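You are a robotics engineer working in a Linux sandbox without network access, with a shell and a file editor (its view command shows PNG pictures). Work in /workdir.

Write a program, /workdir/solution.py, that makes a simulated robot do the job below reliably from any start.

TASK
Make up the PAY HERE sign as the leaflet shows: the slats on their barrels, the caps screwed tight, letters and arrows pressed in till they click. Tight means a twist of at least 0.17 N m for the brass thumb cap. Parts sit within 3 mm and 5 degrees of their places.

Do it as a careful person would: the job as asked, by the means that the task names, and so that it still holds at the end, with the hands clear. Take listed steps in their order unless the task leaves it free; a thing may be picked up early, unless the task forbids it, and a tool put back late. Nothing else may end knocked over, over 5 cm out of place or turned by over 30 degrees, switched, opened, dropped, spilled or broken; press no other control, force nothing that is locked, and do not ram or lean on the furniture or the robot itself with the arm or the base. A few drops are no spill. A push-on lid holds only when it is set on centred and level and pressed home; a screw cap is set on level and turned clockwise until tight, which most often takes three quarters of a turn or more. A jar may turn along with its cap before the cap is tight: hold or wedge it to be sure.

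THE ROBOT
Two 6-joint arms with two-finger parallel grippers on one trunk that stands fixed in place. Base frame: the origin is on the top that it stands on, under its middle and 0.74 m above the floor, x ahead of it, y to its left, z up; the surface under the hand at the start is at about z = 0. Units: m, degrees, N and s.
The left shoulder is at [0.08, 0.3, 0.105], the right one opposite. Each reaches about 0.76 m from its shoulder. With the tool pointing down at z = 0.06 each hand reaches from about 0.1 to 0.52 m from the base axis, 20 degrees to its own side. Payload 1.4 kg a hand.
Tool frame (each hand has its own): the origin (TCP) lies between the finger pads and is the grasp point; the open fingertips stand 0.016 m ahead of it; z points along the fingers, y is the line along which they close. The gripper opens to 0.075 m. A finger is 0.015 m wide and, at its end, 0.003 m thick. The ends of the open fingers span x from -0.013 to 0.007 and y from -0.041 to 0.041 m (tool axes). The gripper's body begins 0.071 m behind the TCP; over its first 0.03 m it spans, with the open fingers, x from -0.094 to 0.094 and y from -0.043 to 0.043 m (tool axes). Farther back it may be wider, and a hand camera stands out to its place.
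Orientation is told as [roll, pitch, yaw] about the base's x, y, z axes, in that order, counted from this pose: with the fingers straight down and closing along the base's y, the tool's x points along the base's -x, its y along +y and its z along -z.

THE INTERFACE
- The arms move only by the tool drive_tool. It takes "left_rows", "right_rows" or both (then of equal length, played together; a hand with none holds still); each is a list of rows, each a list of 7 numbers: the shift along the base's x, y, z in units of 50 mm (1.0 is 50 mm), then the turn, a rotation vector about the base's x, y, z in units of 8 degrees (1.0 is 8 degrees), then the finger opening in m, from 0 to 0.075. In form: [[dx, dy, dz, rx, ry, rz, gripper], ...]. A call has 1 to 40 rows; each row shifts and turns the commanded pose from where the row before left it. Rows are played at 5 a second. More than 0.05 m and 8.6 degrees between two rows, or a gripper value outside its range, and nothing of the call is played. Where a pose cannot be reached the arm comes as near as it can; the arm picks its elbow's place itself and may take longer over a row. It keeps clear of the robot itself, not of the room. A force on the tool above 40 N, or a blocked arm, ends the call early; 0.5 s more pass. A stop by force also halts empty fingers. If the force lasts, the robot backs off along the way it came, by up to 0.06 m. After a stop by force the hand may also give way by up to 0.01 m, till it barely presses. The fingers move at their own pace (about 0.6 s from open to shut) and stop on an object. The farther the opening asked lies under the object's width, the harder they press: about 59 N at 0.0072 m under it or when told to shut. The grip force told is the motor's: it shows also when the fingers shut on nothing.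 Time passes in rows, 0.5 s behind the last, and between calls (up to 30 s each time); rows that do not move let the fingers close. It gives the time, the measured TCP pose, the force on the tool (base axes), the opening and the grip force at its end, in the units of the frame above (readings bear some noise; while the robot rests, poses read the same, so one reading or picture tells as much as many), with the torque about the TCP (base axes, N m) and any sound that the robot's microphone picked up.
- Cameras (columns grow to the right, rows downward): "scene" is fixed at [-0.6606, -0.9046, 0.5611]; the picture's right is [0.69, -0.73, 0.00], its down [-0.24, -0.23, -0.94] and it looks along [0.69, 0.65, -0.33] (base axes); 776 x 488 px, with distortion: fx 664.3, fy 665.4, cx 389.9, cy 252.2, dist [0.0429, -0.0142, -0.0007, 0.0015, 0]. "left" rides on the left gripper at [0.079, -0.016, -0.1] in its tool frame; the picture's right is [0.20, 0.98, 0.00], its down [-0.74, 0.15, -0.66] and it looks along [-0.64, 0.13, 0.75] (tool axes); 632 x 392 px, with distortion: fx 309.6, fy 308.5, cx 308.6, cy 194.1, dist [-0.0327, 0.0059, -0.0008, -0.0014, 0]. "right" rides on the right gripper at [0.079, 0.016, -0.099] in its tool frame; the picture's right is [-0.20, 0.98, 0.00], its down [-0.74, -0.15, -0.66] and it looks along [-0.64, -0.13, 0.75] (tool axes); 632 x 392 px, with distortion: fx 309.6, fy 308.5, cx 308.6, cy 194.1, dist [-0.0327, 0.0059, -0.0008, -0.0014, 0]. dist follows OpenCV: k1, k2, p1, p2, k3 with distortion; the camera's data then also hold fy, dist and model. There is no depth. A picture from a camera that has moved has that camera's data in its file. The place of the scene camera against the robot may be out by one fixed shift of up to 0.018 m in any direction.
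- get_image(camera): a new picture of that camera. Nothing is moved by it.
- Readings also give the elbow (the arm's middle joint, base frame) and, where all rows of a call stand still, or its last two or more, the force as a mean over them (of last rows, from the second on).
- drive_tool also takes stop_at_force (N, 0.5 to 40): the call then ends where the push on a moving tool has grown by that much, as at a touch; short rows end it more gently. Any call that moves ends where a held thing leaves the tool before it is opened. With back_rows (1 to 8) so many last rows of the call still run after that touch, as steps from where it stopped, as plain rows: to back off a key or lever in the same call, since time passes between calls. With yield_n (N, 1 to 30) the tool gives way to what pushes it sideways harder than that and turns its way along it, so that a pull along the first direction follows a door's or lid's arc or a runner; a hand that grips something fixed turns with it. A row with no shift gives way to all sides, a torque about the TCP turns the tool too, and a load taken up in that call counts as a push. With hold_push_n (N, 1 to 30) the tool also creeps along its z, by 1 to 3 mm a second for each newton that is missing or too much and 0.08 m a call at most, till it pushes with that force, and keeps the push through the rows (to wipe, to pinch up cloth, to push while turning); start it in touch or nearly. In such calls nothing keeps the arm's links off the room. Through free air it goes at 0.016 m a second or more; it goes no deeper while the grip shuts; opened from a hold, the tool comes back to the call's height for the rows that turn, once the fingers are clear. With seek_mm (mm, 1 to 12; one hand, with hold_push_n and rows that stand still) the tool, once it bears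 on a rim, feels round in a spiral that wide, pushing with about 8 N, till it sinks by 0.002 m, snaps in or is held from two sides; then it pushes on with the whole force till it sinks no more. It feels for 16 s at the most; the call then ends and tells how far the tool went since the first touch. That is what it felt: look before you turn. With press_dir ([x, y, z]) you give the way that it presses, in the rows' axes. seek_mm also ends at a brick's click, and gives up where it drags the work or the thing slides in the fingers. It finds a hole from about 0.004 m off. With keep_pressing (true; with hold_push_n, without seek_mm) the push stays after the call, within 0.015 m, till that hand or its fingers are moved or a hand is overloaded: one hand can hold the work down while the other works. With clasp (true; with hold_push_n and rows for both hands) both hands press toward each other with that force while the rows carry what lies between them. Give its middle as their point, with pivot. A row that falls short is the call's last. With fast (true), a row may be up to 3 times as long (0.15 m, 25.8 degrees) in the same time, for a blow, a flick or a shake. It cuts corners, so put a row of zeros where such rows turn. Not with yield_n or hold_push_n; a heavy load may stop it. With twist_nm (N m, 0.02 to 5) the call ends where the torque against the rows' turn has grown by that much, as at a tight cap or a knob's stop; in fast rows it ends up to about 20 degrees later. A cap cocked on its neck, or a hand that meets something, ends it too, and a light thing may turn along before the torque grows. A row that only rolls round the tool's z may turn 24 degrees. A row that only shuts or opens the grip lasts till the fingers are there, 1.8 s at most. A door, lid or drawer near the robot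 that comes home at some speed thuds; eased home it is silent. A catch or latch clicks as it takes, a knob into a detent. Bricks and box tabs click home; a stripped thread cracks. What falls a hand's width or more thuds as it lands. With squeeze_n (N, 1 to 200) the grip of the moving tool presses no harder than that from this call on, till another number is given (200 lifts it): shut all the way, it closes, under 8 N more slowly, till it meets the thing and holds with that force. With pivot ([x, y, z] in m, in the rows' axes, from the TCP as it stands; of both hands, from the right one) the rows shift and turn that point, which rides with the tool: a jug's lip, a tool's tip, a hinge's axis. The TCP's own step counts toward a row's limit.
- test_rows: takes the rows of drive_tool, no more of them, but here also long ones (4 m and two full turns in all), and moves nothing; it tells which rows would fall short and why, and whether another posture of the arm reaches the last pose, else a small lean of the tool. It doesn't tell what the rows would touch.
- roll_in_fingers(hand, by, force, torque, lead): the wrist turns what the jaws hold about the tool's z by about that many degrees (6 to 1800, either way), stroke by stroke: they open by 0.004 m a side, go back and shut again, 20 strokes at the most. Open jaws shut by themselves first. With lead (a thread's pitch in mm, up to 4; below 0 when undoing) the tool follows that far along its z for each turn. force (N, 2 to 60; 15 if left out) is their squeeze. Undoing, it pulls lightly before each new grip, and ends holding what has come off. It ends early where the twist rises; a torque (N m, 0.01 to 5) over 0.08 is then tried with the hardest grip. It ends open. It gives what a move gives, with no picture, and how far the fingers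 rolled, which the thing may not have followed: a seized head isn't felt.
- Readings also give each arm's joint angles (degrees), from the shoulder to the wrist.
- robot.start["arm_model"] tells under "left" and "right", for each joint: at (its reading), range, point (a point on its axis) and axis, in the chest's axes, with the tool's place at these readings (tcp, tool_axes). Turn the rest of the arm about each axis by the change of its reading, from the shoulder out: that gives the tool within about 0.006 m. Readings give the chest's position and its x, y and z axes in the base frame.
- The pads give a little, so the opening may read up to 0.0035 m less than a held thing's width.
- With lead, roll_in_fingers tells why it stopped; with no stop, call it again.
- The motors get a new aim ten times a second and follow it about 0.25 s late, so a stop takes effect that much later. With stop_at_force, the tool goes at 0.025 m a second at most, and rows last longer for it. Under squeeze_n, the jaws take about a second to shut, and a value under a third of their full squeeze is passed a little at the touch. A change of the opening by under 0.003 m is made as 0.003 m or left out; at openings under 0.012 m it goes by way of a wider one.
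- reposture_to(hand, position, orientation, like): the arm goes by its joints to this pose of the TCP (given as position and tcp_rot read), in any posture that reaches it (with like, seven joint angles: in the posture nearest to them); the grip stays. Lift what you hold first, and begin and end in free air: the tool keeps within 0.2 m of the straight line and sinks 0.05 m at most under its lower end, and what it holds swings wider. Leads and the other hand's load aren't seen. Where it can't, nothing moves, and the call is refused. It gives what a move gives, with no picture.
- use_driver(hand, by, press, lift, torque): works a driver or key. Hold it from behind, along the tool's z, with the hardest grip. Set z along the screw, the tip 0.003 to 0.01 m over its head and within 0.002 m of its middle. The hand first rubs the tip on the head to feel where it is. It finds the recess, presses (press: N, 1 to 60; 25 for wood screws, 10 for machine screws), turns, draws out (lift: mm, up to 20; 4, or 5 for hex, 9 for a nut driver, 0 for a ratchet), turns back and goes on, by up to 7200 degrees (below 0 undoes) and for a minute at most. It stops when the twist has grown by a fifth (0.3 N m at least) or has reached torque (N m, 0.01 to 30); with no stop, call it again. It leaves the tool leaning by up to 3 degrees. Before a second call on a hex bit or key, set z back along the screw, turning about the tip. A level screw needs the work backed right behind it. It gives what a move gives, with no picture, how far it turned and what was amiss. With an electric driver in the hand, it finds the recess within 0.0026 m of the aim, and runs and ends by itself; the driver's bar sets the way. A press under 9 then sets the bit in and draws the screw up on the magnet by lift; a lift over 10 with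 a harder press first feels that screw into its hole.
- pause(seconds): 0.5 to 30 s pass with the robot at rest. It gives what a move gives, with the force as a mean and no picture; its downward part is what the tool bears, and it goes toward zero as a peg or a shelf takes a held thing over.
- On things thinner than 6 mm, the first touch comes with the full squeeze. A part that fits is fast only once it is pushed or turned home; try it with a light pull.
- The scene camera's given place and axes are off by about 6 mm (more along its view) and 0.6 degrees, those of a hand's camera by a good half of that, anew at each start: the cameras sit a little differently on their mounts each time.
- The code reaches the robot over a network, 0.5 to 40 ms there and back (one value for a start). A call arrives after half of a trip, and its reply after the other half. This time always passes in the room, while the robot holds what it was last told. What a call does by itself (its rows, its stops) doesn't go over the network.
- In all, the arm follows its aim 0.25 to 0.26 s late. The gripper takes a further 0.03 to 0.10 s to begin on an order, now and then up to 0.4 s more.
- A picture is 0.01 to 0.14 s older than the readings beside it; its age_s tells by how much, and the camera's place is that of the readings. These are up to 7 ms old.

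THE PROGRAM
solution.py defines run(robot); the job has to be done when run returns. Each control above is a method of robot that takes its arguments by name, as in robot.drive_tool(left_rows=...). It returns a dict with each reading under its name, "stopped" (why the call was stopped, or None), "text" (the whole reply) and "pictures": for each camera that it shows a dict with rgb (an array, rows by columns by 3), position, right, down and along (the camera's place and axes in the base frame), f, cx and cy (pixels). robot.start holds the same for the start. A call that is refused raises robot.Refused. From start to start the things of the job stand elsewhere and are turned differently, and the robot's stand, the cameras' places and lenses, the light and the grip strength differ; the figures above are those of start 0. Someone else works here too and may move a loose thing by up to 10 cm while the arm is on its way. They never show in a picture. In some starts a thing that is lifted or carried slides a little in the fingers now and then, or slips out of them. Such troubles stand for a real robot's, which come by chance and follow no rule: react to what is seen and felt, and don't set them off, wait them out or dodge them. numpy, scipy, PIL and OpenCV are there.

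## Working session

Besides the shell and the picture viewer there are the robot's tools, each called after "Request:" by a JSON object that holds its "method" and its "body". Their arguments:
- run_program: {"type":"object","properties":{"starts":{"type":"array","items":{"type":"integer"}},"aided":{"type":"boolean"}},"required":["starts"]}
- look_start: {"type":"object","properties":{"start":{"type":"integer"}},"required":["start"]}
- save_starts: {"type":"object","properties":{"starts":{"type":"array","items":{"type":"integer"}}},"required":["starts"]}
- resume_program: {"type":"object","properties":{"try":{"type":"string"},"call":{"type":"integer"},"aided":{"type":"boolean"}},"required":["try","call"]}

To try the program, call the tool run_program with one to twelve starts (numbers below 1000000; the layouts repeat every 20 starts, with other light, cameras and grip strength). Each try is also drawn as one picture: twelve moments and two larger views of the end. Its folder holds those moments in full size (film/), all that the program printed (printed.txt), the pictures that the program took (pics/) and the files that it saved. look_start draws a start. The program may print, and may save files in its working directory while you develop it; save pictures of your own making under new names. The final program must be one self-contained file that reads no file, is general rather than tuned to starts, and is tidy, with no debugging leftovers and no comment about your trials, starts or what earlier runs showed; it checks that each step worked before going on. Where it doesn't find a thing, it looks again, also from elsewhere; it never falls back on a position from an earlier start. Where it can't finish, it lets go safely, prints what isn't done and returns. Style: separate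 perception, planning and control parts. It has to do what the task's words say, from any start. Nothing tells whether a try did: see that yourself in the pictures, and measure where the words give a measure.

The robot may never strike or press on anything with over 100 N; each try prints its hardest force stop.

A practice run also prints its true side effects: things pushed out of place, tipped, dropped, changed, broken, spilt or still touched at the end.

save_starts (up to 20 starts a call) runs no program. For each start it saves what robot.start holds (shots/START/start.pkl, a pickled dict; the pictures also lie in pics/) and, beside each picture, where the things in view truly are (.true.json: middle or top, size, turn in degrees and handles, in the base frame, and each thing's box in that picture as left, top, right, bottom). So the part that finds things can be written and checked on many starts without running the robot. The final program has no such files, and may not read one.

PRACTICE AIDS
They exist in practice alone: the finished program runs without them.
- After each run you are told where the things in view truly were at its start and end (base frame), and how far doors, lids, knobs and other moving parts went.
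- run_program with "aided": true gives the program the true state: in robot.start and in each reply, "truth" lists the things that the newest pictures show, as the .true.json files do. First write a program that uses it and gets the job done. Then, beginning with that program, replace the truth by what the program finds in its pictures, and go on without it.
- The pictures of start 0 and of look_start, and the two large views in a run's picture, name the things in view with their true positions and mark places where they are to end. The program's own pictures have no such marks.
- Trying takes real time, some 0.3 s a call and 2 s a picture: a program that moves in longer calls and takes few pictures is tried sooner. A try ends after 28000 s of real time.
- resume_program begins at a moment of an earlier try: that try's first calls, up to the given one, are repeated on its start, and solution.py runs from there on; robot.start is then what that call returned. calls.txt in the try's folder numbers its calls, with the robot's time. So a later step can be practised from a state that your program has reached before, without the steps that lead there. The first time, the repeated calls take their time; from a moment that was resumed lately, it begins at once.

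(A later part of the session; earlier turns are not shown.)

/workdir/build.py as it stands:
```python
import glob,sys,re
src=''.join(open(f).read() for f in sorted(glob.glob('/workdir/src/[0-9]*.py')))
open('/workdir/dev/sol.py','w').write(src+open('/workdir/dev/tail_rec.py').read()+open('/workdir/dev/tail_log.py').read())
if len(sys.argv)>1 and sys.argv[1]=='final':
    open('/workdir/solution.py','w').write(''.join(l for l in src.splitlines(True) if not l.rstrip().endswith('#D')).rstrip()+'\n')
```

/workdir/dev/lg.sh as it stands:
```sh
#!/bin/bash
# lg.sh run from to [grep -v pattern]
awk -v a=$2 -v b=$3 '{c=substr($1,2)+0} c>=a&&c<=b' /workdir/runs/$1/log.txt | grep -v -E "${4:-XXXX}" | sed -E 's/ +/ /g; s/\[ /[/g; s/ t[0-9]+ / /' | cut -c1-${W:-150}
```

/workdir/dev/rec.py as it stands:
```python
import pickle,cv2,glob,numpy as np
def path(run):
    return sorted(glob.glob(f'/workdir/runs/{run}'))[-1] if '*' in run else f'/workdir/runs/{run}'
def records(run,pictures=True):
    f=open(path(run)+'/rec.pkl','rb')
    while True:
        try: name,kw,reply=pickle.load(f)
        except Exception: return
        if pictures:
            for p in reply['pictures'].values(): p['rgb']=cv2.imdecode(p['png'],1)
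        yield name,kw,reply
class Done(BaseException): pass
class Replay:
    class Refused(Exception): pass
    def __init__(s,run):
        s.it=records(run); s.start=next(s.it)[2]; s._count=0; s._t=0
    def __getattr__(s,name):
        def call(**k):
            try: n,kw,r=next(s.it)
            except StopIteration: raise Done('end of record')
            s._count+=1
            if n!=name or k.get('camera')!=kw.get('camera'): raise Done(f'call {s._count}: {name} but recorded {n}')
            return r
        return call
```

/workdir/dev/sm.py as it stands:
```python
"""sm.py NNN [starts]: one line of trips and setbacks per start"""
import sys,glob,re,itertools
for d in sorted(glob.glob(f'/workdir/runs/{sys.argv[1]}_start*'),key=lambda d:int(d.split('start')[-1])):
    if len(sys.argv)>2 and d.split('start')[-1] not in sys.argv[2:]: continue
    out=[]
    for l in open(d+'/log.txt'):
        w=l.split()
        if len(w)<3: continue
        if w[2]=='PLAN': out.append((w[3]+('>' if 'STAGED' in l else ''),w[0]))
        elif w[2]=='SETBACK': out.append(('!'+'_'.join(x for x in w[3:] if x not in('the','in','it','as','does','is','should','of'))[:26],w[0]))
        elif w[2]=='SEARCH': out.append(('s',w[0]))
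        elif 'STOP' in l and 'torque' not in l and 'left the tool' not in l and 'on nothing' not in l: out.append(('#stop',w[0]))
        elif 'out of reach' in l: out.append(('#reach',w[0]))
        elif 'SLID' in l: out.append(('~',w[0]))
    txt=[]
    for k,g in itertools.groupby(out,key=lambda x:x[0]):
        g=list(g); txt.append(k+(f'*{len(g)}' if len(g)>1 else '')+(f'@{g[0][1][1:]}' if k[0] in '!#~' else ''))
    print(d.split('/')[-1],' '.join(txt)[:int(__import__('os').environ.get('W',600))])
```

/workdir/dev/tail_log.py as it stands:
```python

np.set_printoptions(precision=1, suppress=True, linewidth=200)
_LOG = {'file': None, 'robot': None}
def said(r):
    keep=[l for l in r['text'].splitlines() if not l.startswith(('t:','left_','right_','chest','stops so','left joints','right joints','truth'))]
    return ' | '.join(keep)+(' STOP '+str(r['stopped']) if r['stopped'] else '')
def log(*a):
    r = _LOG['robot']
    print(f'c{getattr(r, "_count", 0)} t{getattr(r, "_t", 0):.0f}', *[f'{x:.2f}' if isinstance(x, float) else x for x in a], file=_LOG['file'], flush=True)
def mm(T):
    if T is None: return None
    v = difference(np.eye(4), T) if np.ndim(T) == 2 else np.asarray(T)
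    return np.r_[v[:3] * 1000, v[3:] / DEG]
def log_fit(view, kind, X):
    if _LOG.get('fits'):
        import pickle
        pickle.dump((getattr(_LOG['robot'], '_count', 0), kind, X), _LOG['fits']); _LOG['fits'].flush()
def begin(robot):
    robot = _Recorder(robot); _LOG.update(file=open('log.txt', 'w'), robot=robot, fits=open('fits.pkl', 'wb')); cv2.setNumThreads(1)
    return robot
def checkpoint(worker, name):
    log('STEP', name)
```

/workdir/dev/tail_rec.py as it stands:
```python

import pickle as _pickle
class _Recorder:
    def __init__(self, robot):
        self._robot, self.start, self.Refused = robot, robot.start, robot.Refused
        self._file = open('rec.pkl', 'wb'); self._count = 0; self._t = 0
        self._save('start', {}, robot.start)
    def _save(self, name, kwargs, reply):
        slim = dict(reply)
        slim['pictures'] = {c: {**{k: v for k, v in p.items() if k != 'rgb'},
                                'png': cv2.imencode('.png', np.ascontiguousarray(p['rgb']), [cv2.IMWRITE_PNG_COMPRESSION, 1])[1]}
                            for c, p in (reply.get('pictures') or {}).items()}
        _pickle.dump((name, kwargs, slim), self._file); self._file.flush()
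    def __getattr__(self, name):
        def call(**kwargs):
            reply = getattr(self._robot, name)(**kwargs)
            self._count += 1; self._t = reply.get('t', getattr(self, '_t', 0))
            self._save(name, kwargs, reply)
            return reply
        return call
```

Request:
{"method": "run_program", "body": {"starts": [12,14,16], "aided": true}}

```text
start 12: the program ran to its end; ended at 451 s after 319 calls; force stops 0; side effects: none; picture: runs/015_start12/film.png
truly, at the start (base frame, m): brass barrel middle [0.148, -0.194, 0.01], turned -49.0 degrees; brass barrel middle [0.414, -0.308, 0.01], turned -72.0 degrees; brass barrel middle [0.459, -0.151, 0.01], turned 38.0 degrees; brass barrel middle [0.283, -0.295, 0.01], turned -79.0 degrees; oak slat middle [0.276, 0.433, 0.006], turned 1.0 degrees; walnut slat middle [0.316, -0.047, 0.006], turned -176.0 degrees; brass thumb cap middle [0.149, 0.217, 0.007], turned 8.0 degrees; brass thumb cap middle [0.368, -0.201, 0.007], turned 140.0 degrees; brass thumb cap middle [0.221, -0.172, 0.007], turned -55.0 degrees; brass thumb cap middle [0.388, -0.118, 0.007], turned -124.0 degrees; red arrow middle [0.29, 0.517, 0.014], turned -89.0 degrees; p-shaped letter middle [0.427, 0.347, 0.01], turned 157.0 degrees; a-shaped letter middle [0.354, 0.76, 0.009], turned -111.0 degrees; y-shaped letter middle [0.475, 0.543, 0.009], turned 112.0 degrees; red arrow middle [0.442, 0.67, 0.01], turned -102.0 degrees; h-shaped letter middle [0.044, 0.5, 0.01], turned 34.0 degrees
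truly, at the end (base frame, m): brass barrel middle [0.148, -0.194, 0.01], turned -49.0 degrees; brass barrel middle [0.414, -0.308, 0.01], turned -72.0 degrees; brass barrel middle [0.459, -0.151, 0.01], turned 38.0 degrees; brass barrel middle [0.283, -0.295, 0.01], turned -79.0 degrees; oak slat middle [0.275, 0.432, 0.006], turned 0.0 degrees; walnut slat middle [0.316, -0.045, 0.006], turned -176.0 degrees; brass thumb cap middle [0.149, 0.217, 0.007], turned 8.0 degrees; brass thumb cap middle [0.368, -0.201, 0.007], turned 140.0 degrees; brass thumb cap middle [0.221, -0.172, 0.007], turned -55.0 degrees; brass thumb cap middle [0.388, -0.118, 0.007], turned -124.0 degrees; red arrow middle [0.371, 0.432, 0.014], turned 0.0 degrees; p-shaped letter middle [0.227, 0.432, 0.014], turned 0.0 degrees; a-shaped letter middle [0.354, 0.76, 0.009], turned -111.0 degrees; y-shaped letter middle [0.323, 0.432, 0.014], turned 0.0 degrees; h-shaped letter middle [0.388, -0.041, 0.014], turned -176.0 degrees; e-shaped letter middle [0.34, -0.044, 0.014], turned -176.0 degrees

start 14: the program ran to its end; ended at 366 s after 231 calls; force stops 0; side effects: none; picture: runs/015_start14/film.png
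truly, at the start (base frame, m): brass barrel middle [0.061, 0.053, 0.01], turned 11.0 degrees; brass barrel middle [0.384, -0.296, 0.01], turned 9.0 degrees; brass barrel middle [0.363, -0.179, 0.01], turned -101.0 degrees; brass barrel middle [0.47, 0.112, 0.01], turned 66.0 degrees; oak slat middle [0.38, 0.376, 0.006], turned 0.0 degrees; walnut slat middle [0.37, -0.091, 0.006], turned -4.0 degrees; brass thumb cap middle [0.526, -0.179, 0.007], turned 12.0 degrees; brass thumb cap middle [0.272, -0.275, 0.007], turned 108.0 degrees; brass thumb cap middle [0.396, -0.228, 0.007], turned 24.0 degrees; brass thumb cap middle [0.159, -0.255, 0.007], turned 109.0 degrees; red arrow middle [0.124, 0.472, 0.01], turned -8.0 degrees; p-shaped letter middle [0.535, 0.602, 0.01], turned 135.0 degrees; a-shaped letter middle [0.27, 0.526, 0.014], turned -90.0 degrees; y-shaped letter middle [0.498, 0.447, 0.009], turned 3.0 degrees; red arrow middle [0.182, 0.236, 0.01], turned 97.0 degrees; h-shaped letter middle [0.062, 0.456, 0.01], turned 31.0 degrees
truly, at the end (base frame, m): brass barrel middle [0.061, 0.053, 0.01], turned 11.0 degrees; brass barrel middle [0.47, 0.112, 0.01], turned 66.0 degrees; oak slat middle [0.379, 0.375, 0.006], turned 0.0 degrees; walnut slat middle [0.37, -0.091, 0.006], turned -4.0 degrees; brass thumb cap middle [0.526, -0.179, 0.007], turned 12.0 degrees; brass thumb cap middle [0.272, -0.275, 0.007], turned 108.0 degrees; brass thumb cap middle [0.159, -0.255, 0.007], turned 109.0 degrees; red arrow middle [0.283, 0.375, 0.014], turned 0.0 degrees; p-shaped letter middle [0.535, 0.602, 0.01], turned 135.0 degrees; a-shaped letter middle [0.379, 0.375, 0.014], turned 0.0 degrees; y-shaped letter middle [0.427, 0.375, 0.014], turned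 0.0 degrees; red arrow middle [0.182, 0.236, 0.01], turned 97.0 degrees; e-shaped letter middle [0.384, 0.681, 0.01], turned 167.0 degrees; r-shaped letter middle [0.14, 0.192, 0.009], turned -35.0 degrees; e-shaped letter middle [0.52, 0.505, 0.01], turned 165.0 degrees; letter holder middle [0.345, 0.526, 0.006], turned -90.0 degrees

start 16: the program ran to its end; ended at 436 s after 304 calls; force stops 0; side effects: none; picture: runs/015_start16/film.png
truly, at the start (base frame, m): brass barrel middle [0.428, -0.163, 0.01], turned 14.0 degrees; brass barrel middle [0.461, -0.502, 0.01], turned -76.0 degrees; brass barrel middle [0.456, -0.065, 0.01], turned -4.0 degrees; brass barrel middle [0.406, -0.256, 0.01], turned -23.0 degrees; oak slat middle [0.387, 0.171, 0.006], turned -1.0 degrees; walnut slat middle [0.324, -0.332, 0.006], turned -4.0 degrees; brass thumb cap middle [0.492, -0.154, 0.007], turned 167.0 degrees; brass thumb cap middle [0.361, -0.407, 0.007], turned 162.0 degrees; brass thumb cap middle [0.418, -0.409, 0.007], turned 12.0 degrees; brass thumb cap middle [0.284, -0.504, 0.007], turned -87.0 degrees; red arrow middle [0.496, 0.074, 0.01], turned -4.0 degrees; p-shaped letter middle [0.488, 0.413, 0.01], turned -7.0 degrees; a-shaped letter middle [0.324, 0.472, 0.009], turned -38.0 degrees; y-shaped letter middle [0.162, 0.476, 0.009], turned 73.0 degrees; red arrow middle [0.593, 0.201, 0.01], turned -157.0 degrees; h-shaped letter middle [0.121, 0.015, 0.01], turned 24.0 degrees
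truly, at the end (base frame, m): brass barrel middle [0.428, -0.163, 0.01], turned 14.0 degrees; brass barrel middle [0.461, -0.502, 0.01], turned -76.0 degrees; brass barrel middle [0.456, -0.065, 0.01], turned -4.0 degrees; brass barrel middle [0.406, -0.256, 0.01], turned -23.0 degrees; oak slat middle [0.384, 0.172, 0.006], turned -2.0 degrees; walnut slat middle [0.324, -0.331, 0.006], turned -4.0 degrees; brass thumb cap middle [0.492, -0.154, 0.007], turned 167.0 degrees; brass thumb cap middle [0.361, -0.407, 0.007], turned 162.0 degrees; brass thumb cap middle [0.418, -0.409, 0.007], turned 12.0 degrees; brass thumb cap middle [0.284, -0.504, 0.007], turned -87.0 degrees; p-shaped letter middle [0.336, 0.174, 0.014], turned -2.0 degrees; a-shaped letter middle [0.384, 0.172, 0.014], turned -3.0 degrees; y-shaped letter middle [0.432, 0.171, 0.014], turned -2.0 degrees; h-shaped letter middle [0.252, -0.327, 0.014], turned 176.0 degrees; e-shaped letter middle [0.096, 0.174, 0.01], turned -150.0 degrees; r-shaped letter middle [0.138, 0.101, 0.01], turned 180.0 degrees
```

```bash
cd /workdir; for s in 12 14 16; do echo "== $s"; grep "PLAN\|pressed\|SETBACK\|SAID\|stalled\|EASE\|wider\|ASTRAY" runs/015_start$s/log.txt | sed -E 's/ +/ /g; s/\[ /[/g' | cut -c1-130 | grep -v "heard: snap"; done
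```

```text
== 12
c52 t62 PLAN arrow [286.1 518.5 23.9] slot 6 left cost 0.04 final tilt 0.00 w 12.40 
c83 t111 pressed left 20 tilt 9.01 [1. -0.3 -2.9] F [-2. -0.1 20.6] True
c85 t114 PLAN Y [471.3 541.3 18.3] slot 5 left cost 0.94 final tilt 0.00 w 44.00 
c114 t151 pressed left 20 tilt 8.99 [1.3 0.9 -2.2] F [-3.7 -2. 20.6] True
c116 t154 PLAN R [34.4 635.7 19.5] slot 9 left cost 0.18 final tilt 0.00 w 44.00 
c149 t198 pressed left 20 tilt 8.99 [-2.4 -0. -3.1] F [-1.1 1.3 17.5] True
c153 t203 PLAN P [423.6 347.8 19.6] slot 3 left cost 2.05 final tilt 0.00 w 32.00 
c184 t246 pressed left 20 tilt 9.00 [0.6 0.1 -2. ] F [-2.1 -0.7 20.4] True
c186 t249 PLAN E [156.6 741.1 19.5] slot 10 left cost 1.93 final tilt 0.00 w 25.80 
c223 t298 pressed left 20 tilt 9.00 [-0. 0.6 -2. ] F [-0.9 0.8 18.6] True
c226 t302 PLAN H [39.9 500.4 20.1] slot 7 left cost 4.45 final tilt 10.00 w 32.60 
c272 t372 pressed left 20 tilt 8.96 [-0.4 0.9 -3.5] F [-0.4 -0.1 18.2] True
c277 t378 PLAN E [439.1 608.7 19.4] slot 8 left cost 7.96 final tilt 10.00 w 44.00 
c315 t446 pressed left 20 tilt 8.98 [-1.2 0.2 -3.5] F [-0.3 1.4 17.9] True
== 14
c52 t61 PLAN arrow [136.9 472.9 20. ] slot 2 left cost 0.02 final tilt 0.00 w 12.40 
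c91 t125 pressed left 20 tilt 9.00 [1.4 -1. -1. ] F [-1.6 0.7 20.4] True
c93 t128 PLAN Y [507. 445.8 18.3] slot 5 left cost 0.62 final tilt 0.00 w 10.30 
c121 t162 pressed left 20 tilt 8.97 [-0.5 1. -1.6] F [-1.4 -1.8 17.2] True
c125 t167 PLAN H [74.2 457.8 19.9] slot 7 left cost 5.96 final tilt 10.00 w 32.60 
c153 t208 pressed left 20 tilt 8.98 [-0.2 -0.9 -2.4] F [-0.3 0.8 17.6] True
c157 t213 PLAN R [153.5 680.2 19.8] slot 9 left cost 10.37 STAGED tilt 0.00 w 44.00 
c174 t266 PLAN R [167.1 119.9 20.4] slot 9 right cost 0.19 final tilt 0.00 w 44.00 
c177 t276 wider 0.10 0.19
c177 t276 SETBACK the R is not where it was
c179 t278 PLAN A [283.2 526. 24.1] slot 4 left cost 10.37 STAGED tilt 0.00 w 44.00 
c201 t326 wider 0.61 1.00
c201 t326 PLAN A [287. 246.8 37.1] slot 4 left cost 0.74 final tilt 0.00 w 44.00 
c229 t363 pressed left 20 tilt 9.00 [0.3 0.2 -1.1] F [-2.5 -0.3 19.4] True
== 16
c52 t62 PLAN A [333.3 472.7 18.4] slot 4 left cost 0.06 final tilt 0.00 w 44.00 
c84 t110 pressed left 20 tilt 9.00 [-0.6 0.1 -1.8] F [0. -0.3 19.2] True
c87 t114 PLAN arrow [506.2 74. 19.6] slot 6 left cost 0.58 final tilt 0.00 w 12.40 
c130 t172 pressed left 20 tilt 8.99 [-0.1 -1.2 -1.8] F [-1.7 0.9 17.1] True
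c134 t177 PLAN H [132.5 14.6 20.1] slot 7 right cost 0.05 final tilt 0.00 w 32.60 
c169 t226 pressed right 20 tilt 8.96 [1. -0.6 -0.8] F [-1.1 -1. 21.1] True
c171 t229 PLAN Y [172.5 474.6 18.5] slot 5 left cost 0.29 final tilt 0.00 w 44.00 
c205 t270 pressed left 20 tilt 9.02 [-0.5 -0.3 -2.1] F [-0.4 0.3 18.8] True
c209 t275 PLAN P [499.1 412.5 19.7] slot 3 left cost 1.65 final tilt 0.00 w 32.00 
c245 t327 pressed left 20 tilt 8.95 [0.8 -0.9 -1.3] F [-1.6 -1. 19.6] True
c247 t330 PLAN E [486.9 -0.6 19.4] slot 10 right cost 9.40 final tilt 20.00 w 44.00 
c279 t390 pressed right 20 tilt 8.99 [-0.7 -0.2 -1.1] F [-0.6 -0.1 19.5] True
c281 t394 PLAN R [172. 387.6 19.6] slot 9 left cost 10.43 STAGED tilt 0.00 w 32.20 
```

```bash
cd /workdir/dev; cat tr.py | head -20; python3 tr.py 015_start14 r-shaped 157 180 | cut -c1-150; W=140 ./lg.sh 015_start14 157 179 "track|in_fingers"
```

```text
"""tr.py RUN name a b: true poses of the things whose name holds this word, when they change"""
import sys
from rec import *
last=None
for i,(n,k,r) in enumerate(records(sys.argv[1],False)):
    if i>int(sys.argv[4]): break
    if i<int(sys.argv[3]): continue
    s=' '.join(f"{np.round(np.array(t['centre'])*1000).astype(int).tolist()}y{t['yaw']:.0f}t{t['tilt']}".replace(' ','') for t in r.get('truth') or [] if sys.argv[2] in t['name'])
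    if s and s!=last: print(i,s); last=s
159 [140,678,10]y142t0
164 [140,678,10]y141t1
165 [140,677,27]y141t1
167 [160,120,38]y-30t1
c157 PLAN R [153.5 680.2 19.8] slot 9 left cost 10.37 STAGED tilt 0.00 w 44.00 
c159 measured R (0.99, 1.0, 12) [0.1 1.7 1.7 0.4 -0.4 0.8]
c161 measured R (1.0, 1.0, 2) [-0.9 0.1 0.7 0.1 -0.5 0.2]
c163 at grasp [0.2 -0.7 0.1 -0.1 0. -0.3] F [-0.3 -1. 0. ]
c164 gripped 43.00 of 44.00 [0.4 -0.1 1.3 -0.2 -0.1 -0.3] F [0. -0.7 -0.2]
c166 feel R [-0.4 0.3 -0.5 -0.9 -1.1 0.5] w 43.00
c166 set down at [170. 120. 20. 0. 0. -30.]
c166 route left spare -0.48
c168 feel R [-0.1 0.3 0.1 -0. -0.3 -0.2] w 43.00
c170 down [-0.6 -0.2 -0.1 -0.3 0. -0.2] F [0. -0.2 2.6]
c174 measured R (1.0, 1.0, 5) [-1.8 -1.3 0.4 0. 1.4 -0.4]
c174 PLAN R [167.1 119.9 20.4] slot 9 right cost 0.19 final tilt 0.00 w 44.00 
c174 route left spare -0.29
c177 wider 0.10 0.19
c177 measured R (0.1, 1.0, 1) [5.2 5.4 0.1 -0. 0.1 6.2]
c177 SETBACK the R is not where it was
c179 PLAN A [283.2 526. 24.1] slot 4 left cost 10.37 STAGED tilt 0.00 w 44.00 
```

```bash
cd /workdir; python3 build.py && cp dev/sol.py solution.py && cp solution.py tmp/sol_016.py && rm -rf tmp/src_016 && cp -r src tmp/src_016; df -h /workdir | tail -1; du -sh runs | tail -1
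```

```text
/dev/vda        252G  6.6G   75G   9% /
4.7G	runs
```

Request:
{"method": "run_program", "body": {"starts": [20,21,22,23,24,25,26,27,28,29], "aided": true}}

```text
start 20: the program ran to its end; ended at 1981 s after 1285 calls; force stops 0; side effects: none; picture: runs/016_start20/film.png
truly, at the start (base frame, m): brass barrel middle [0.587, -0.324, 0.01], turned 155.0 degrees; brass barrel middle [0.485, -0.378, 0.01], turned -89.0 degrees; brass barrel middle [0.129, -0.099, 0.01], turned -27.0 degrees; brass barrel middle [0.446, -0.152, 0.01], turned -164.0 degrees; oak slat middle [0.377, 0.172, 0.006], turned -4.0 degrees; walnut slat middle [0.312, -0.312, 0.006], turned 4.0 degrees; brass thumb cap middle [0.633, -0.293, 0.007], turned 58.0 degrees; brass thumb cap middle [0.283, -0.411, 0.007], turned 156.0 degrees; brass thumb cap middle [0.238, -0.433, 0.007], turned 83.0 degrees; brass thumb cap middle [0.535, -0.41, 0.007], turned 57.0 degrees; red arrow middle [0.429, 0.457, 0.01], turned 159.0 degrees; a-shaped letter middle [0.084, 0.139, 0.009], turned -92.0 degrees; y-shaped letter middle [0.512, 0.379, 0.009], turned -151.0 degrees; red arrow middle [0.088, 0.039, 0.01], turned -44.0 degrees; h-shaped letter middle [0.47, 0.053, 0.01], turned -80.0 degrees; e-shaped letter middle [0.338, 0.495, 0.01], turned -153.0 degrees
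truly, at the end (base frame, m): brass barrel middle [0.277, 0.088, 0.028], turned 130.0 degrees; brass barrel middle [0.355, -0.184, 0.028], turned 34.0 degrees; oak slat middle [0.354, -0.048, 0.044], turned -90.0 degrees; walnut slat middle [0.279, -0.048, 0.044], turned -90.0 degrees; brass thumb cap middle [0.353, 0.088, 0.057], turned -120.0 degrees; brass thumb cap middle [0.279, -0.185, 0.057], turned -32.0 degrees; brass thumb cap middle [0.355, -0.184, 0.057], turned -178.0 degrees; brass thumb cap middle [0.277, 0.087, 0.057], turned 83.0 degrees; red arrow middle [0.354, 0.048, 0.052], turned -90.0 degrees; p-shaped letter middle [0.354, 0.0, 0.052], turned -90.0 degrees; a-shaped letter middle [0.354, -0.048, 0.052], turned -90.0 degrees; y-shaped letter middle [0.355, -0.096, 0.052], turned -90.0 degrees; red arrow middle [0.355, -0.144, 0.052], turned -90.0 degrees; h-shaped letter middle [0.278, 0.024, 0.052], turned -89.0 degrees; e-shaped letter middle [0.279, -0.12, 0.052], turned -90.0 degrees; r-shaped letter middle [0.279, -0.073, 0.052], turned -90.0 degrees
The sign is made up.

start 21: the program ran to its end; ended at 1688 s after 995 calls; force stops 0; side effects: none; picture: runs/016_start21/film.png
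truly, at the start (base frame, m): brass barrel middle [0.113, -0.059, 0.01], turned 168.0 degrees; brass barrel middle [0.277, -0.19, 0.01], turned -115.0 degrees; brass barrel middle [0.193, -0.24, 0.01], turned 97.0 degrees; brass barrel middle [0.394, -0.251, 0.01], turned -77.0 degrees; oak slat middle [0.366, 0.385, 0.006], turned 2.0 degrees; walnut slat middle [0.362, -0.076, 0.006], turned 1.0 degrees; brass thumb cap middle [0.46, -0.142, 0.007], turned 5.0 degrees; brass thumb cap middle [0.136, -0.119, 0.007], turned -164.0 degrees; brass thumb cap middle [0.444, 0.111, 0.007], turned -130.0 degrees; brass thumb cap middle [0.085, 0.064, 0.007], turned 13.0 degrees; red arrow middle [0.313, 0.678, 0.01], turned -111.0 degrees; p-shaped letter middle [0.534, 0.661, 0.01], turned 67.0 degrees; a-shaped letter middle [0.504, 0.557, 0.009], turned 38.0 degrees; y-shaped letter middle [0.42, 0.466, 0.014], turned -90.0 degrees; red arrow middle [0.167, 0.448, 0.01], turned -124.0 degrees; h-shaped letter middle [0.146, 0.652, 0.01], turned -157.0 degrees
truly, at the end (base frame, m): brass barrel middle [0.274, 0.284, 0.028], turned -22.0 degrees; oak slat middle [0.351, 0.148, 0.044], turned -90.0 degrees; walnut slat middle [0.276, 0.148, 0.044], turned -90.0 degrees; brass thumb cap middle [0.351, 0.012, 0.057], turned -34.0 degrees; brass thumb cap middle [0.275, 0.012, 0.057], turned -164.0 degrees; brass thumb cap middle [0.351, 0.284, 0.057], turned -151.0 degrees; brass thumb cap middle [0.275, 0.284, 0.057], turned 68.0 degrees; red arrow middle [0.351, 0.052, 0.052], turned -90.0 degrees; p-shaped letter middle [0.35, 0.196, 0.052], turned -90.0 degrees; a-shaped letter middle [0.351, 0.148, 0.052], turned -90.0 degrees; y-shaped letter middle [0.351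, 0.1, 0.052], turned -90.0 degrees; red arrow middle [0.35, 0.244, 0.052], turned -90.0 degrees; h-shaped letter middle [0.276, 0.22, 0.052], turned -90.0 degrees; e-shaped letter middle [0.276, 0.172, 0.052], turned -89.0 degrees; r-shaped letter middle [0.276, 0.123, 0.052], turned -90.0 degrees; e-shaped letter middle [0.276, 0.076, 0.052], turned -89.0 degrees
The sign is made up.

start 22: the program ran to its end; ended at 724 s after 325 calls; force stops 0; side effects: none; picture: runs/016_start22/film.png
truly, at the start (base frame, m): brass barrel middle [0.438, 0.135, 0.01], turned 119.0 degrees; brass barrel middle [0.432, 0.04, 0.01], turned -41.0 degrees; brass barrel middle [0.128, -0.012, 0.01], turned 148.0 degrees; brass barrel middle [0.203, -0.229, 0.01], turned 12.0 degrees; oak slat middle [0.369, 0.386, 0.006], turned 0.0 degrees; walnut slat middle [0.376, -0.108, 0.006], turned -3.0 degrees; brass thumb cap middle [0.463, -0.223, 0.007], turned 18.0 degrees; brass thumb cap middle [0.346, -0.19, 0.007], turned -46.0 degrees; brass thumb cap middle [0.445, -0.31, 0.007], turned 112.0 degrees; brass thumb cap middle [0.195, -0.038, 0.007], turned -26.0 degrees; red arrow middle [0.121, 0.377, 0.01], turned -157.0 degrees; p-shaped letter middle [0.507, 0.623, 0.01], turned -63.0 degrees; a-shaped letter middle [0.145, 0.641, 0.009], turned -175.0 degrees; red arrow middle [0.44, 0.697, 0.01], turned 170.0 degrees; h-shaped letter middle [0.175, 0.093, 0.01], turned 148.0 degrees; e-shaped letter middle [0.42, 0.526, 0.014], turned -90.0 degrees
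truly, at the end (base frame, m): brass barrel middle [0.354, 0.286, 0.028], turned 137.0 degrees; brass barrel middle [0.277, 0.286, 0.028], turned -156.0 degrees; brass barrel middle [0.17, 0.027, 0.009], turned -94.0 degrees; brass barrel middle [0.217, -0.236, 0.009], turned -89.0 degrees; oak slat middle [0.369, 0.386, 0.006], turned 0.0 degrees; walnut slat middle [0.376, -0.108, 0.006], turned -3.0 degrees; brass thumb cap middle [0.463, -0.223, 0.007], turned 18.0 degrees; brass thumb cap middle [0.346, -0.19, 0.007], turned -46.0 degrees; brass thumb cap middle [0.445, -0.31, 0.007], turned 112.0 degrees; brass thumb cap middle [0.195, -0.038, 0.007], turned -26.0 degrees; red arrow middle [0.121, 0.377, 0.01], turned -157.0 degrees; p-shaped letter middle [0.507, 0.623, 0.01], turned -63.0 degrees; a-shaped letter middle [0.145, 0.641, 0.009], turned -175.0 degrees; y-shaped letter middle [0.377, 0.689, 0.009], turned 95.0 degrees; red arrow middle [0.44, 0.697, 0.01], turned 170.0 degrees; h-shaped letter middle [0.131, 0.181, 0.01], turned 153.0 degrees
Not fitted: barrel, barrel, oak, walnut, cap, cap, cap, cap, arrow, P, A, Y, arrow, H, E, R, E

start 23: the program ran to its end; ended at 1714 s after 979 calls; force stops 0; side effects: none; picture: runs/016_start23/film.png
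truly, at the start (base frame, m): brass barrel middle [0.424, -0.597, 0.01], turned -21.0 degrees; brass barrel middle [0.307, -0.386, 0.01], turned 33.0 degrees; brass barrel middle [0.436, -0.215, 0.01], turned 102.0 degrees; brass barrel middle [0.454, -0.27, 0.01], turned 92.0 degrees; oak slat middle [0.323, 0.115, 0.006], turned 0.0 degrees; walnut slat middle [0.33, -0.326, 0.006], turned 0.0 degrees; brass thumb cap middle [0.181, -0.411, 0.007], turned -40.0 degrees; brass thumb cap middle [0.428, -0.427, 0.007], turned 112.0 degrees; brass thumb cap middle [0.032, -0.464, 0.007], turned -164.0 degrees; brass thumb cap middle [0.141, -0.273, 0.007], turned 173.0 degrees; red arrow middle [0.127, 0.066, 0.01], turned -5.0 degrees; p-shaped letter middle [0.363, 0.346, 0.014], turned -88.0 degrees; a-shaped letter middle [0.46, 0.234, 0.009], turned -160.0 degrees; y-shaped letter middle [0.334, 0.418, 0.009], turned -160.0 degrees; red arrow middle [0.464, 0.32, 0.01], turned -140.0 degrees; h-shaped letter middle [0.131, 0.215, 0.01], turned 58.0 degrees
truly, at the end (base frame, m): brass barrel middle [0.307, 0.035, 0.028], turned -71.0 degrees; brass barrel middle [0.231, -0.237, 0.028], turned 136.0 degrees; brass barrel middle [0.232, 0.035, 0.028], turned -32.0 degrees; oak slat middle [0.307, -0.1, 0.044], turned -90.0 degrees; walnut slat middle [0.231, -0.101, 0.044], turned -90.0 degrees; brass thumb cap middle [0.23, -0.237, 0.057], turned 100.0 degrees; brass thumb cap middle [0.306, -0.237, 0.057], turned -90.0 degrees; brass thumb cap middle [0.231, 0.035, 0.057], turned 114.0 degrees; brass thumb cap middle [0.307, 0.035, 0.057], turned -92.0 degrees; red arrow middle [0.307, -0.004, 0.052], turned -90.0 degrees; p-shaped letter middle [0.307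, -0.052, 0.052], turned -91.0 degrees; a-shaped letter middle [0.307, -0.1, 0.052], turned -90.0 degrees; y-shaped letter middle [0.307, -0.148, 0.052], turned -90.0 degrees; red arrow middle [0.306, -0.196, 0.052], turned -90.0 degrees; h-shaped letter middle [0.231, -0.029, 0.052], turned 90.0 degrees; e-shaped letter middle [0.23, -0.173, 0.052], turned -90.0 degrees
The sign is made up.

start 24: the program ran to its end; ended at 1782 s after 949 calls; force stops 0; side effects: none; picture: runs/016_start24/film.png
truly, at the start (base frame, m): brass barrel middle [0.44, -0.314, 0.01], turned -87.0 degrees; brass barrel middle [0.452, -0.012, 0.01], turned -14.0 degrees; brass barrel middle [0.39, -0.209, 0.01], turned 1.0 degrees; brass barrel middle [0.302, -0.142, 0.01], turned 109.0 degrees; oak slat middle [0.328, 0.423, 0.006], turned 0.0 degrees; walnut slat middle [0.241, -0.049, 0.006], turned 174.0 degrees; brass thumb cap middle [0.047, -0.117, 0.007], turned -124.0 degrees; brass thumb cap middle [0.317, -0.301, 0.007], turned -65.0 degrees; brass thumb cap middle [0.424, 0.107, 0.007], turned 80.0 degrees; brass thumb cap middle [0.493, -0.081, 0.007], turned 120.0 degrees; red arrow middle [0.481, 0.615, 0.01], turned -179.0 degrees; p-shaped letter middle [0.392, 0.341, 0.01], turned 15.0 degrees; a-shaped letter middle [0.124, 0.589, 0.009], turned 171.0 degrees; y-shaped letter middle [0.207, 0.72, 0.009], turned -45.0 degrees; red arrow middle [0.554, 0.448, 0.01], turned -172.0 degrees; h-shaped letter middle [0.399, 0.23, 0.01], turned -102.0 degrees
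truly, at the end (base frame, m): brass barrel middle [0.226, 0.336, 0.028], turned 20.0 degrees; brass barrel middle [0.303, 0.335, 0.028], turned 159.0 degrees; oak slat middle [0.301, 0.198, 0.044], turned -91.0 degrees; walnut slat middle [0.225, 0.2, 0.044], turned -91.0 degrees; brass thumb cap middle [0.222, 0.064, 0.057], turned -146.0 degrees; brass thumb cap middle [0.303, 0.335, 0.057], turned 138.0 degrees; brass thumb cap middle [0.298, 0.063, 0.057], turned 146.0 degrees; brass thumb cap middle [0.227, 0.336, 0.057], turned 116.0 degrees; red arrow middle [0.303, 0.294, 0.052], turned -91.0 degrees; red arrow middle [0.436, 0.174, 0.009], turned 150.0 degrees; h-shaped letter middle [0.399, 0.23, 0.01], turned -102.0 degrees; e-shaped letter middle [0.355, 0.698, 0.01], turned -89.0 degrees; r-shaped letter middle [0.032, 0.431, 0.01], turned -15.0 degrees; e-shaped letter middle [0.295, 0.576, 0.014], turned -90.0 degrees; letter holder middle [0.295, 0.576, 0.006], turned -90.0 degrees; sign back board middle [0.262, 0.2, 0.029], turned -91.0 degrees
Not fitted: arrow, H, E, R, E

start 25: the program ran to its end; ended at 1503 s after 903 calls; force stops 0; side effects: none; picture: runs/016_start25/film.png
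truly, at the start (base frame, m): brass barrel middle [0.478, 0.215, 0.01], turned -85.0 degrees; brass barrel middle [0.463, 0.112, 0.01], turned 127.0 degrees; brass barrel middle [0.397, -0.173, 0.01], turned 76.0 degrees; brass barrel middle [0.441, 0.057, 0.01], turned 116.0 degrees; oak slat middle [0.38, 0.376, 0.006], turned 0.0 degrees; walnut slat middle [0.339, -0.078, 0.006], turned 1.0 degrees; brass thumb cap middle [0.159, 0.112, 0.007], turned 63.0 degrees; brass thumb cap middle [0.116, -0.176, 0.007], turned 90.0 degrees; brass thumb cap middle [0.52, -0.181, 0.007], turned -41.0 degrees; brass thumb cap middle [0.494, 0.039, 0.007], turned 92.0 degrees; red arrow middle [0.414, 0.659, 0.01], turned -155.0 degrees; p-shaped letter middle [0.162, 0.564, 0.01], turned -142.0 degrees; a-shaped letter middle [0.27, 0.526, 0.014], turned -90.0 degrees; y-shaped letter middle [0.505, 0.449, 0.009], turned -150.0 degrees; red arrow middle [0.27, 0.586, 0.014], turned -90.0 degrees; h-shaped letter middle [0.458, 0.273, 0.01], turned 4.0 degrees
truly, at the end (base frame, m): brass barrel middle [0.279, 0.287, 0.028], turned 157.0 degrees; brass barrel middle [0.354, 0.015, 0.028], turned -97.0 degrees; brass barrel middle [0.278, 0.015, 0.028], turned 157.0 degrees; oak slat middle [0.354, 0.15, 0.044], turned -90.0 degrees; walnut slat middle [0.278, 0.151, 0.044], turned -90.0 degrees; brass thumb cap middle [0.278, 0.287, 0.057], turned 131.0 degrees; brass thumb cap middle [0.277, 0.015, 0.057], turned 106.0 degrees; brass thumb cap middle [0.353, 0.015, 0.057], turned -76.0 degrees; brass thumb cap middle [0.354, 0.287, 0.057], turned 75.0 degrees; red arrow middle [0.354, 0.054, 0.052], turned -91.0 degrees; p-shaped letter middle [0.354, 0.198, 0.052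], turned -90.0 degrees; a-shaped letter middle [0.354, 0.15, 0.052], turned -90.0 degrees; y-shaped letter middle [0.354, 0.102, 0.052], turned -90.0 degrees; red arrow middle [0.355, 0.246, 0.052], turned -91.0 degrees; h-shaped letter middle [0.278, 0.223, 0.052], turned -90.0 degrees; e-shaped letter middle [0.277, 0.079, 0.052], turned -90.0 degrees
The sign is made up.

start 26: the program ran to its end; ended at 1773 s after 1054 calls; force stops 1, the hardest at 40 N; side effects: none; picture: runs/016_start26/film.png
truly, at the start (base frame, m): brass barrel middle [0.245, -0.358, 0.01], turned 83.0 degrees; brass barrel middle [0.297, -0.353, 0.01], turned 47.0 degrees; brass barrel middle [0.344, -0.499, 0.01], turned -40.0 degrees; brass barrel middle [0.353, -0.422, 0.01], turned -120.0 degrees; oak slat middle [0.38, 0.176, 0.006], turned 0.0 degrees; walnut slat middle [0.275, -0.274, 0.006], turned 178.0 degrees; brass thumb cap middle [0.626, -0.301, 0.007], turned -9.0 degrees; brass thumb cap middle [0.442, -0.367, 0.007], turned -174.0 degrees; brass thumb cap middle [0.294, -0.536, 0.007], turned -106.0 degrees; brass thumb cap middle [0.466, -0.101, 0.007], turned 51.0 degrees; p-shaped letter middle [0.534, 0.434, 0.01], turned 5.0 degrees; a-shaped letter middle [0.131, 0.082, 0.009], turned -25.0 degrees; y-shaped letter middle [0.335, 0.45, 0.009], turned 81.0 degrees; red arrow middle [0.186, 0.346, 0.01], turned 112.0 degrees; h-shaped letter middle [0.494, 0.283, 0.01], turned -2.0 degrees; e-shaped letter middle [0.42, 0.326, 0.014], turned -90.0 degrees
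truly, at the end (base frame, m): brass barrel middle [0.277, -0.186, 0.028], turned 92.0 degrees; brass barrel middle [0.353, 0.086, 0.028], turned -170.0 degrees; oak slat middle [0.353, -0.049, 0.044], turned -90.0 degrees; walnut slat middle [0.278, -0.049, 0.044], turned -90.0 degrees; brass thumb cap middle [0.353, 0.087, 0.057], turned -16.0 degrees; brass thumb cap middle [0.353, -0.185, 0.057], turned 102.0 degrees; brass thumb cap middle [0.277, -0.185, 0.057], turned -22.0 degrees; red arrow middle [0.345, -0.145, 0.065], turned -54.0 degrees; a-shaped letter middle [0.353, -0.049, 0.052], turned -90.0 degrees; y-shaped letter middle [0.353, -0.097, 0.052], turned -90.0 degrees; h-shaped letter middle [0.494, 0.283, 0.01], turned -2.0 degrees; r-shaped letter middle [0.24, 0.471, 0.01], turned 146.0 degrees; e-shaped letter middle [0.493, 0.115, 0.01], turned 95.0 degrees; letter holder middle [0.345, 0.326, 0.006], turned -90.0 degrees; sign back board middle [0.315, -0.049, 0.029], turned -90.0 degrees
Not fitted: arrow, H, E, R, E

start 27: the program ran to its end; ended at 1489 s after 876 calls; force stops 0; side effects: none; picture: runs/016_start27/film.png
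truly, at the start (base frame, m): brass barrel middle [0.37, -0.22, 0.01], turned -154.0 degrees; brass barrel middle [0.121, -0.17, 0.01], turned -167.0 degrees; brass barrel middle [0.458, 0.032, 0.01], turned 120.0 degrees; brass barrel middle [0.18, -0.015, 0.01], turned 20.0 degrees; oak slat middle [0.364, 0.384, 0.006], turned -179.0 degrees; walnut slat middle [0.399, -0.065, 0.006], turned -1.0 degrees; brass thumb cap middle [0.344, -0.134, 0.007], turned 145.0 degrees; brass thumb cap middle [0.193, -0.149, 0.007], turned 82.0 degrees; brass thumb cap middle [0.47, -0.198, 0.007], turned 58.0 degrees; brass thumb cap middle [0.354, -0.359, 0.007], turned -83.0 degrees; red arrow middle [0.468, 0.212, 0.01], turned -78.0 degrees; p-shaped letter middle [0.541, 0.578, 0.01], turned 170.0 degrees; y-shaped letter middle [0.42, 0.466, 0.014], turned -90.0 degrees; red arrow middle [0.115, 0.489, 0.01], turned 159.0 degrees; h-shaped letter middle [0.27, 0.466, 0.014], turned -90.0 degrees; e-shaped letter middle [0.488, 0.299, 0.01], turned 108.0 degrees
truly, at the end (base frame, m): brass barrel middle [0.277, 0.287, 0.028], turned -96.0 degrees; oak slat middle [0.354, 0.15, 0.044], turned -90.0 degrees; walnut slat middle [0.278, 0.15, 0.044], turned -90.0 degrees; brass thumb cap middle [0.277, 0.015, 0.057], turned -50.0 degrees; brass thumb cap middle [0.277, 0.287, 0.057], turned 87.0 degrees; brass thumb cap middle [0.353, 0.015, 0.057], turned 29.0 degrees; red arrow middle [0.354, 0.246, 0.052], turned -90.0 degrees; p-shaped letter middle [0.354, 0.198, 0.052], turned -91.0 degrees; a-shaped letter middle [0.354, 0.15, 0.052], turned -90.0 degrees; y-shaped letter middle [0.353, 0.102, 0.052], turned -90.0 degrees; red arrow middle [0.353, 0.054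, 0.052], turned -89.0 degrees; h-shaped letter middle [0.278, 0.222, 0.052], turned -90.0 degrees; e-shaped letter middle [0.277, 0.078, 0.052], turned -90.0 degrees; r-shaped letter middle [0.277, 0.126, 0.052], turned -90.0 degrees; e-shaped letter middle [0.278, 0.174, 0.052], turned -91.0 degrees; letter holder middle [0.345, 0.526, 0.006], turned -90.0 degrees
The sign is made up.

start 28: the program ran to its end; ended at 1978 s after 1300 calls; force stops 0; side effects: none; picture: runs/016_start28/film.png
truly, at the start (base frame, m): brass barrel middle [0.28, -0.354, 0.01], turned -130.0 degrees; brass barrel middle [0.092, -0.459, 0.01], turned -137.0 degrees; brass barrel middle [0.228, -0.339, 0.01], turned 135.0 degrees; brass barrel middle [0.153, -0.095, 0.01], turned 143.0 degrees; oak slat middle [0.38, 0.176, 0.006], turned 0.0 degrees; walnut slat middle [0.355, -0.271, 0.006], turned 3.0 degrees; brass thumb cap middle [0.155, -0.153, 0.007], turned -119.0 degrees; brass thumb cap middle [0.31, -0.564, 0.007], turned 104.0 degrees; brass thumb cap middle [0.361, -0.415, 0.007], turned -18.0 degrees; brass thumb cap middle [0.494, -0.069, 0.007], turned 83.0 degrees; red arrow middle [0.124, 0.029, 0.01], turned -153.0 degrees; p-shaped letter middle [0.448, 0.483, 0.01], turned -95.0 degrees; a-shaped letter middle [0.534, 0.284, 0.009], turned 95.0 degrees; y-shaped letter middle [0.425, 0.287, 0.014], turned -92.0 degrees; red arrow middle [0.136, 0.362, 0.01], turned -178.0 degrees; h-shaped letter middle [0.491, 0.034, 0.01], turned 34.0 degrees
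truly, at the end (base frame, m): brass barrel middle [0.353, 0.081, 0.028], turned 120.0 degrees; brass barrel middle [0.277, 0.082, 0.028], turned -10.0 degrees; oak slat middle [0.353, -0.055, 0.044], turned -90.0 degrees; walnut slat middle [0.277, -0.055, 0.044], turned -90.0 degrees; brass thumb cap middle [0.277, -0.191, 0.057], turned -90.0 degrees; brass thumb cap middle [0.277, 0.081, 0.057], turned 25.0 degrees; brass thumb cap middle [0.353, -0.19, 0.057], turned 111.0 degrees; brass thumb cap middle [0.353, 0.082, 0.057], turned 110.0 degrees; red arrow middle [0.353, -0.151, 0.052], turned -91.0 degrees; a-shaped letter middle [0.353, -0.055, 0.052], turned -90.0 degrees; y-shaped letter middle [0.353, -0.103, 0.052], turned -90.0 degrees; h-shaped letter middle [0.277, 0.017, 0.052], turned 90.0 degrees; e-shaped letter middle [0.277, -0.031, 0.052], turned -90.0 degrees; r-shaped letter middle [0.277, -0.079, 0.052], turned -90.0 degrees; e-shaped letter middle [0.277, -0.127, 0.052], turned -90.0 degrees; letter holder middle [0.352, 0.35, 0.006], turned -92.0 degrees
The sign is made up.

start 29: the program ran to its end; ended at 1465 s after 766 calls; force stops 0; side effects: none; picture: runs/016_start29/film.png
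truly, at the start (base frame, m): brass barrel middle [0.285, -0.127, 0.01], turned -62.0 degrees; brass barrel middle [0.252, -0.267, 0.01], turned 171.0 degrees; brass barrel middle [0.354, -0.293, 0.01], turned 119.0 degrees; brass barrel middle [0.217, -0.131, 0.01], turned -78.0 degrees; oak slat middle [0.33, 0.426, 0.006], turned 0.0 degrees; walnut slat middle [0.32, -0.021, 0.006], turned 1.0 degrees; brass thumb cap middle [0.142, -0.219, 0.007], turned 110.0 degrees; brass thumb cap middle [0.472, -0.15, 0.007], turned -159.0 degrees; brass thumb cap middle [0.386, -0.084, 0.007], turned -78.0 degrees; brass thumb cap middle [0.428, 0.178, 0.007], turned 50.0 degrees; red arrow middle [0.295, 0.516, 0.014], turned -90.0 degrees; p-shaped letter middle [0.484, 0.511, 0.01], turned -107.0 degrees; a-shaped letter middle [0.049, 0.685, 0.009], turned 16.0 degrees; y-shaped letter middle [0.421, 0.286, 0.009], turned 4.0 degrees; red arrow middle [0.13, 0.451, 0.01], turned 150.0 degrees; h-shaped letter middle [0.056, 0.429, 0.01], turned 21.0 degrees
truly, at the end (base frame, m): brass barrel middle [0.226, 0.336, 0.028], turned -35.0 degrees; oak slat middle [0.3, 0.2, 0.044], turned -91.0 degrees; walnut slat middle [0.225, 0.201, 0.044], turned -91.0 degrees; brass thumb cap middle [0.127, -0.109, 0.012], turned -171.0 degrees; brass thumb cap middle [0.299, 0.063, 0.057], turned -78.0 degrees; brass thumb cap middle [0.301, 0.335, 0.057], turned 12.0 degrees; red arrow middle [0.295, 0.516, 0.014], turned -90.0 degrees; p-shaped letter middle [0.484, 0.511, 0.01], turned -107.0 degrees; a-shaped letter middle [0.049, 0.685, 0.009], turned 16.0 degrees; red arrow middle [0.13, 0.451, 0.01], turned 150.0 degrees; h-shaped letter middle [0.056, 0.429, 0.01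], turned 21.0 degrees; e-shaped letter middle [0.44, 0.668, 0.01], turned -1.0 degrees; r-shaped letter middle [0.303, 0.736, 0.01], turned 35.0 degrees; e-shaped letter middle [0.393, 0.344, 0.01], turned 73.0 degrees; letter holder middle [0.295, 0.576, 0.006], turned -90.0 degrees; sign back board middle [0.262, 0.2, 0.029], turned -91.0 degrees
Not fitted: cap, arrow, P, A, Y, arrow, H, E, R, E
```

```bash
cd /workdir/dev; W=900 python3 sm.py 016 22 24 26 29
```

```text
016_start22 barrel !part_slipped_out_fingers@62 s*28 barrel s barrel !part_slipped_out_fingers@167 s*23 barrel s*36
016_start24 barrel*3 barrel> barrel oak walnut cap*2 cap> cap cap> cap P A arrow !arrow_not_where_was@644 s Y arrow arrow> !arrow_not_where_was@746 s arrow !arrow_not_where_was@753 s*47 arrow !arrow_not_where_was@861 s*38
016_start26 barrel*4 walnut oak cap*3 cap> cap A arrow P Y arrow> ~@830 arrow #stop@888 !something_way@904 arrow !arrow_not_where_was@909 s*63
016_start29 barrel s barrel barrel> barrel barrel> barrel oak walnut cap*2 !part_slipped_out_fingers@367 s cap*2 cap> cap !part_slipped_out_fingers@554 s*54 cap !cap_not_where_was@677 s*11 cap !cap_not_where_was@706 s*26
```

```bash
cd /workdir/dev; W=900 python3 sm.py 016 20 21 23 25 27 28; W=150 ./lg.sh 016_start22 52 66 "track|in_fingers"; python3 tr.py 016_start22 barrel 56 70 | cut -c1-150;  W=150 ./lg.sh 016_start22 157 168 "track|in_fingers"; python3 tr.py 016_start22 barrel 160 172 | cut -c1-150
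```

```text
016_start20 barrel*4 !barrel_not_where_was@126 s barrel oak walnut> walnut cap*3 cap> !cap_not_where_was@716 cap arrow !something_way@858 arrow P arrow> arrow A> A Y> Y !something_way@1083 Y E ~@1144 E H R
016_start21 barrel*2 !barrel_not_where_was@88 s barrel barrel> !part_slipped_out_fingers@127 s barrel barrel> barrel oak walnut !part_slipped_out_fingers@249 s walnut !something_way@261 walnut> walnut !part_slipped_out_fingers@301 s*2 walnut> !something_way@316 walnut> walnut cap*4 Y arrow*2 A P> P E H E R ~@978
016_start23 barrel*4 oak walnut> walnut ~@225 cap*3 cap> cap arrow P Y arrow> !something_way@661 A> A arrow> arrow ~@755 E R E> !something_way@852 E> !something_way@863 E> ~@876 E H> H
016_start25 barrel*3 !barrel_not_where_was@111 barrel barrel> ~@158 barrel oak walnut cap s cap*2 cap> cap P A arrow*2 Y> Y H R E E> E ~@880
016_start27 barrel*4 oak walnut cap*2 s cap cap> cap A Y arrow*2 P> P H E R E
016_start28 barrel*4 oak walnut> walnut cap*3 cap> cap arrow P Y> Y !something_way@961 Y arrow> ~@1013 arrow A> A R E H E> ~@1249 E
c52 FOUND [('P', 0.99), ('E', 0.97), ('Y', 1.0), ('arrow', 0.98), ('H', 0.99), ('E', 0.98), ('barrel', 0.96), ('barrel', 0.95), ('cap', 0.97), ('cap',
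c52 STEP 0
c52 PLAN barrel [134.6 -10.7 20. ] slot 3 left cost 0.79 final tilt 0.00 w 20.00 
c54 measured barrel (0.88, 1.0, 14) [-0.5 -1. -0.1 0.9 -1.3 -5.8]
c56 slid 16 [110.4 -25.2 0. 0. 0. 0. ]
c56 slid 17 [113.2 -17.9 0. 0. -0. -3. ]
c56 measured barrel (0.85, 1.0, 18) [-0.2 0. 0.4 -0.2 0.4 -11.7]
c58 at grasp [0.4 -0.2 0.1 0. -0. -0.1] F [0.3 -0.4 0.4]
c59 gripped 18.70 of 20.00 [0.4 0.2 1.1 0.1 -0. -0. ] F [-0.5 -0.8 0.6]
c61 slid 13 [109.2 -27.6 0. 0. 0. 0. ]
c61 feel barrel [-0.3 0.3 -1. -0.1 0.2 -0. ] w 18.70
c61 route left spare -0.04
c62 SAID stopped in row 6 (left hand): the held thing left the tool; the commanded pose is now the measured one STOP stopped in row 6 (left hand): the
c62 SETBACK the part slipped out of the fingers
c65 SEARCH {'barrel', 'plate'} left [-80. -14. 114. 80. 35. 110.] doubt 961.35
56 [438,135,10]y119t0 [432,40,10]y-41t0 [128,-12,10]y148t0 [203,-229,10]y12t0
59 [438,135,10]y119t0 [432,40,10]y-41t0 [128,-11,10]y148t0 [203,-229,10]y12t0
60 [438,135,10]y119t0 [432,40,10]y-41t0 [127,-10,28]y148t0 [203,-229,10]y12t0
62 [438,135,10]y119t0 [432,40,10]y-41t0 [172,6,12]y-83t98 [203,-229,10]y12t0
63 [438,135,10]y119t0 [432,40,10]y-41t0 [170,27,9]y-94t90 [203,-229,10]y12t0
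c159 measured barrel (0.85, 1.0, 20) [1.2 1.3 -0.1 1.4 0.6 -17.9]
c161 wider 0.62 0.84
c161 measured barrel (0.84, 1.0, 3) [-0. -0.1 0.1 0.2 0.5 -12.4]
c163 at grasp [-0.1 0.2 0.1 -0.1 -0.2 0.1] F [-0.2 -0.3 0.6]
c164 gripped 17.60 of 20.00 [0.5 0.2 0.5 -0.1 0.2 -0.3] F [1.1 -1.5 1. ]
c166 feel barrel [1.2 -0.4 0.8 -0.5 -0. -0. ] w 17.60
c167 SAID stopped in row 9 (right hand): the held thing left the tool; the commanded pose is now the measured one STOP stopped in row 9 (right hand): 
c167 SETBACK the part slipped out of the fingers
160 [354,286,28]y137t0 [432,40,10]y-41t0 [170,27,9]y-94t90 [203,-229,10]y12t0
164 [354,286,28]y137t0 [432,40,10]y-41t0 [170,27,9]y-94t90 [201,-228,10]y4t0
165 [354,286,28]y137t0 [432,40,10]y-41t0 [170,27,9]y-94t90 [201,-228,29]y4t0
167 [354,286,28]y137t0 [432,40,10]y-41t0 [170,27,9]y-94t90 [217,-237,10]y-89t90
168 [354,286,28]y137t0 [432,40,10]y-41t0 [170,27,9]y-94t90 [217,-236,9]y-89t90
```

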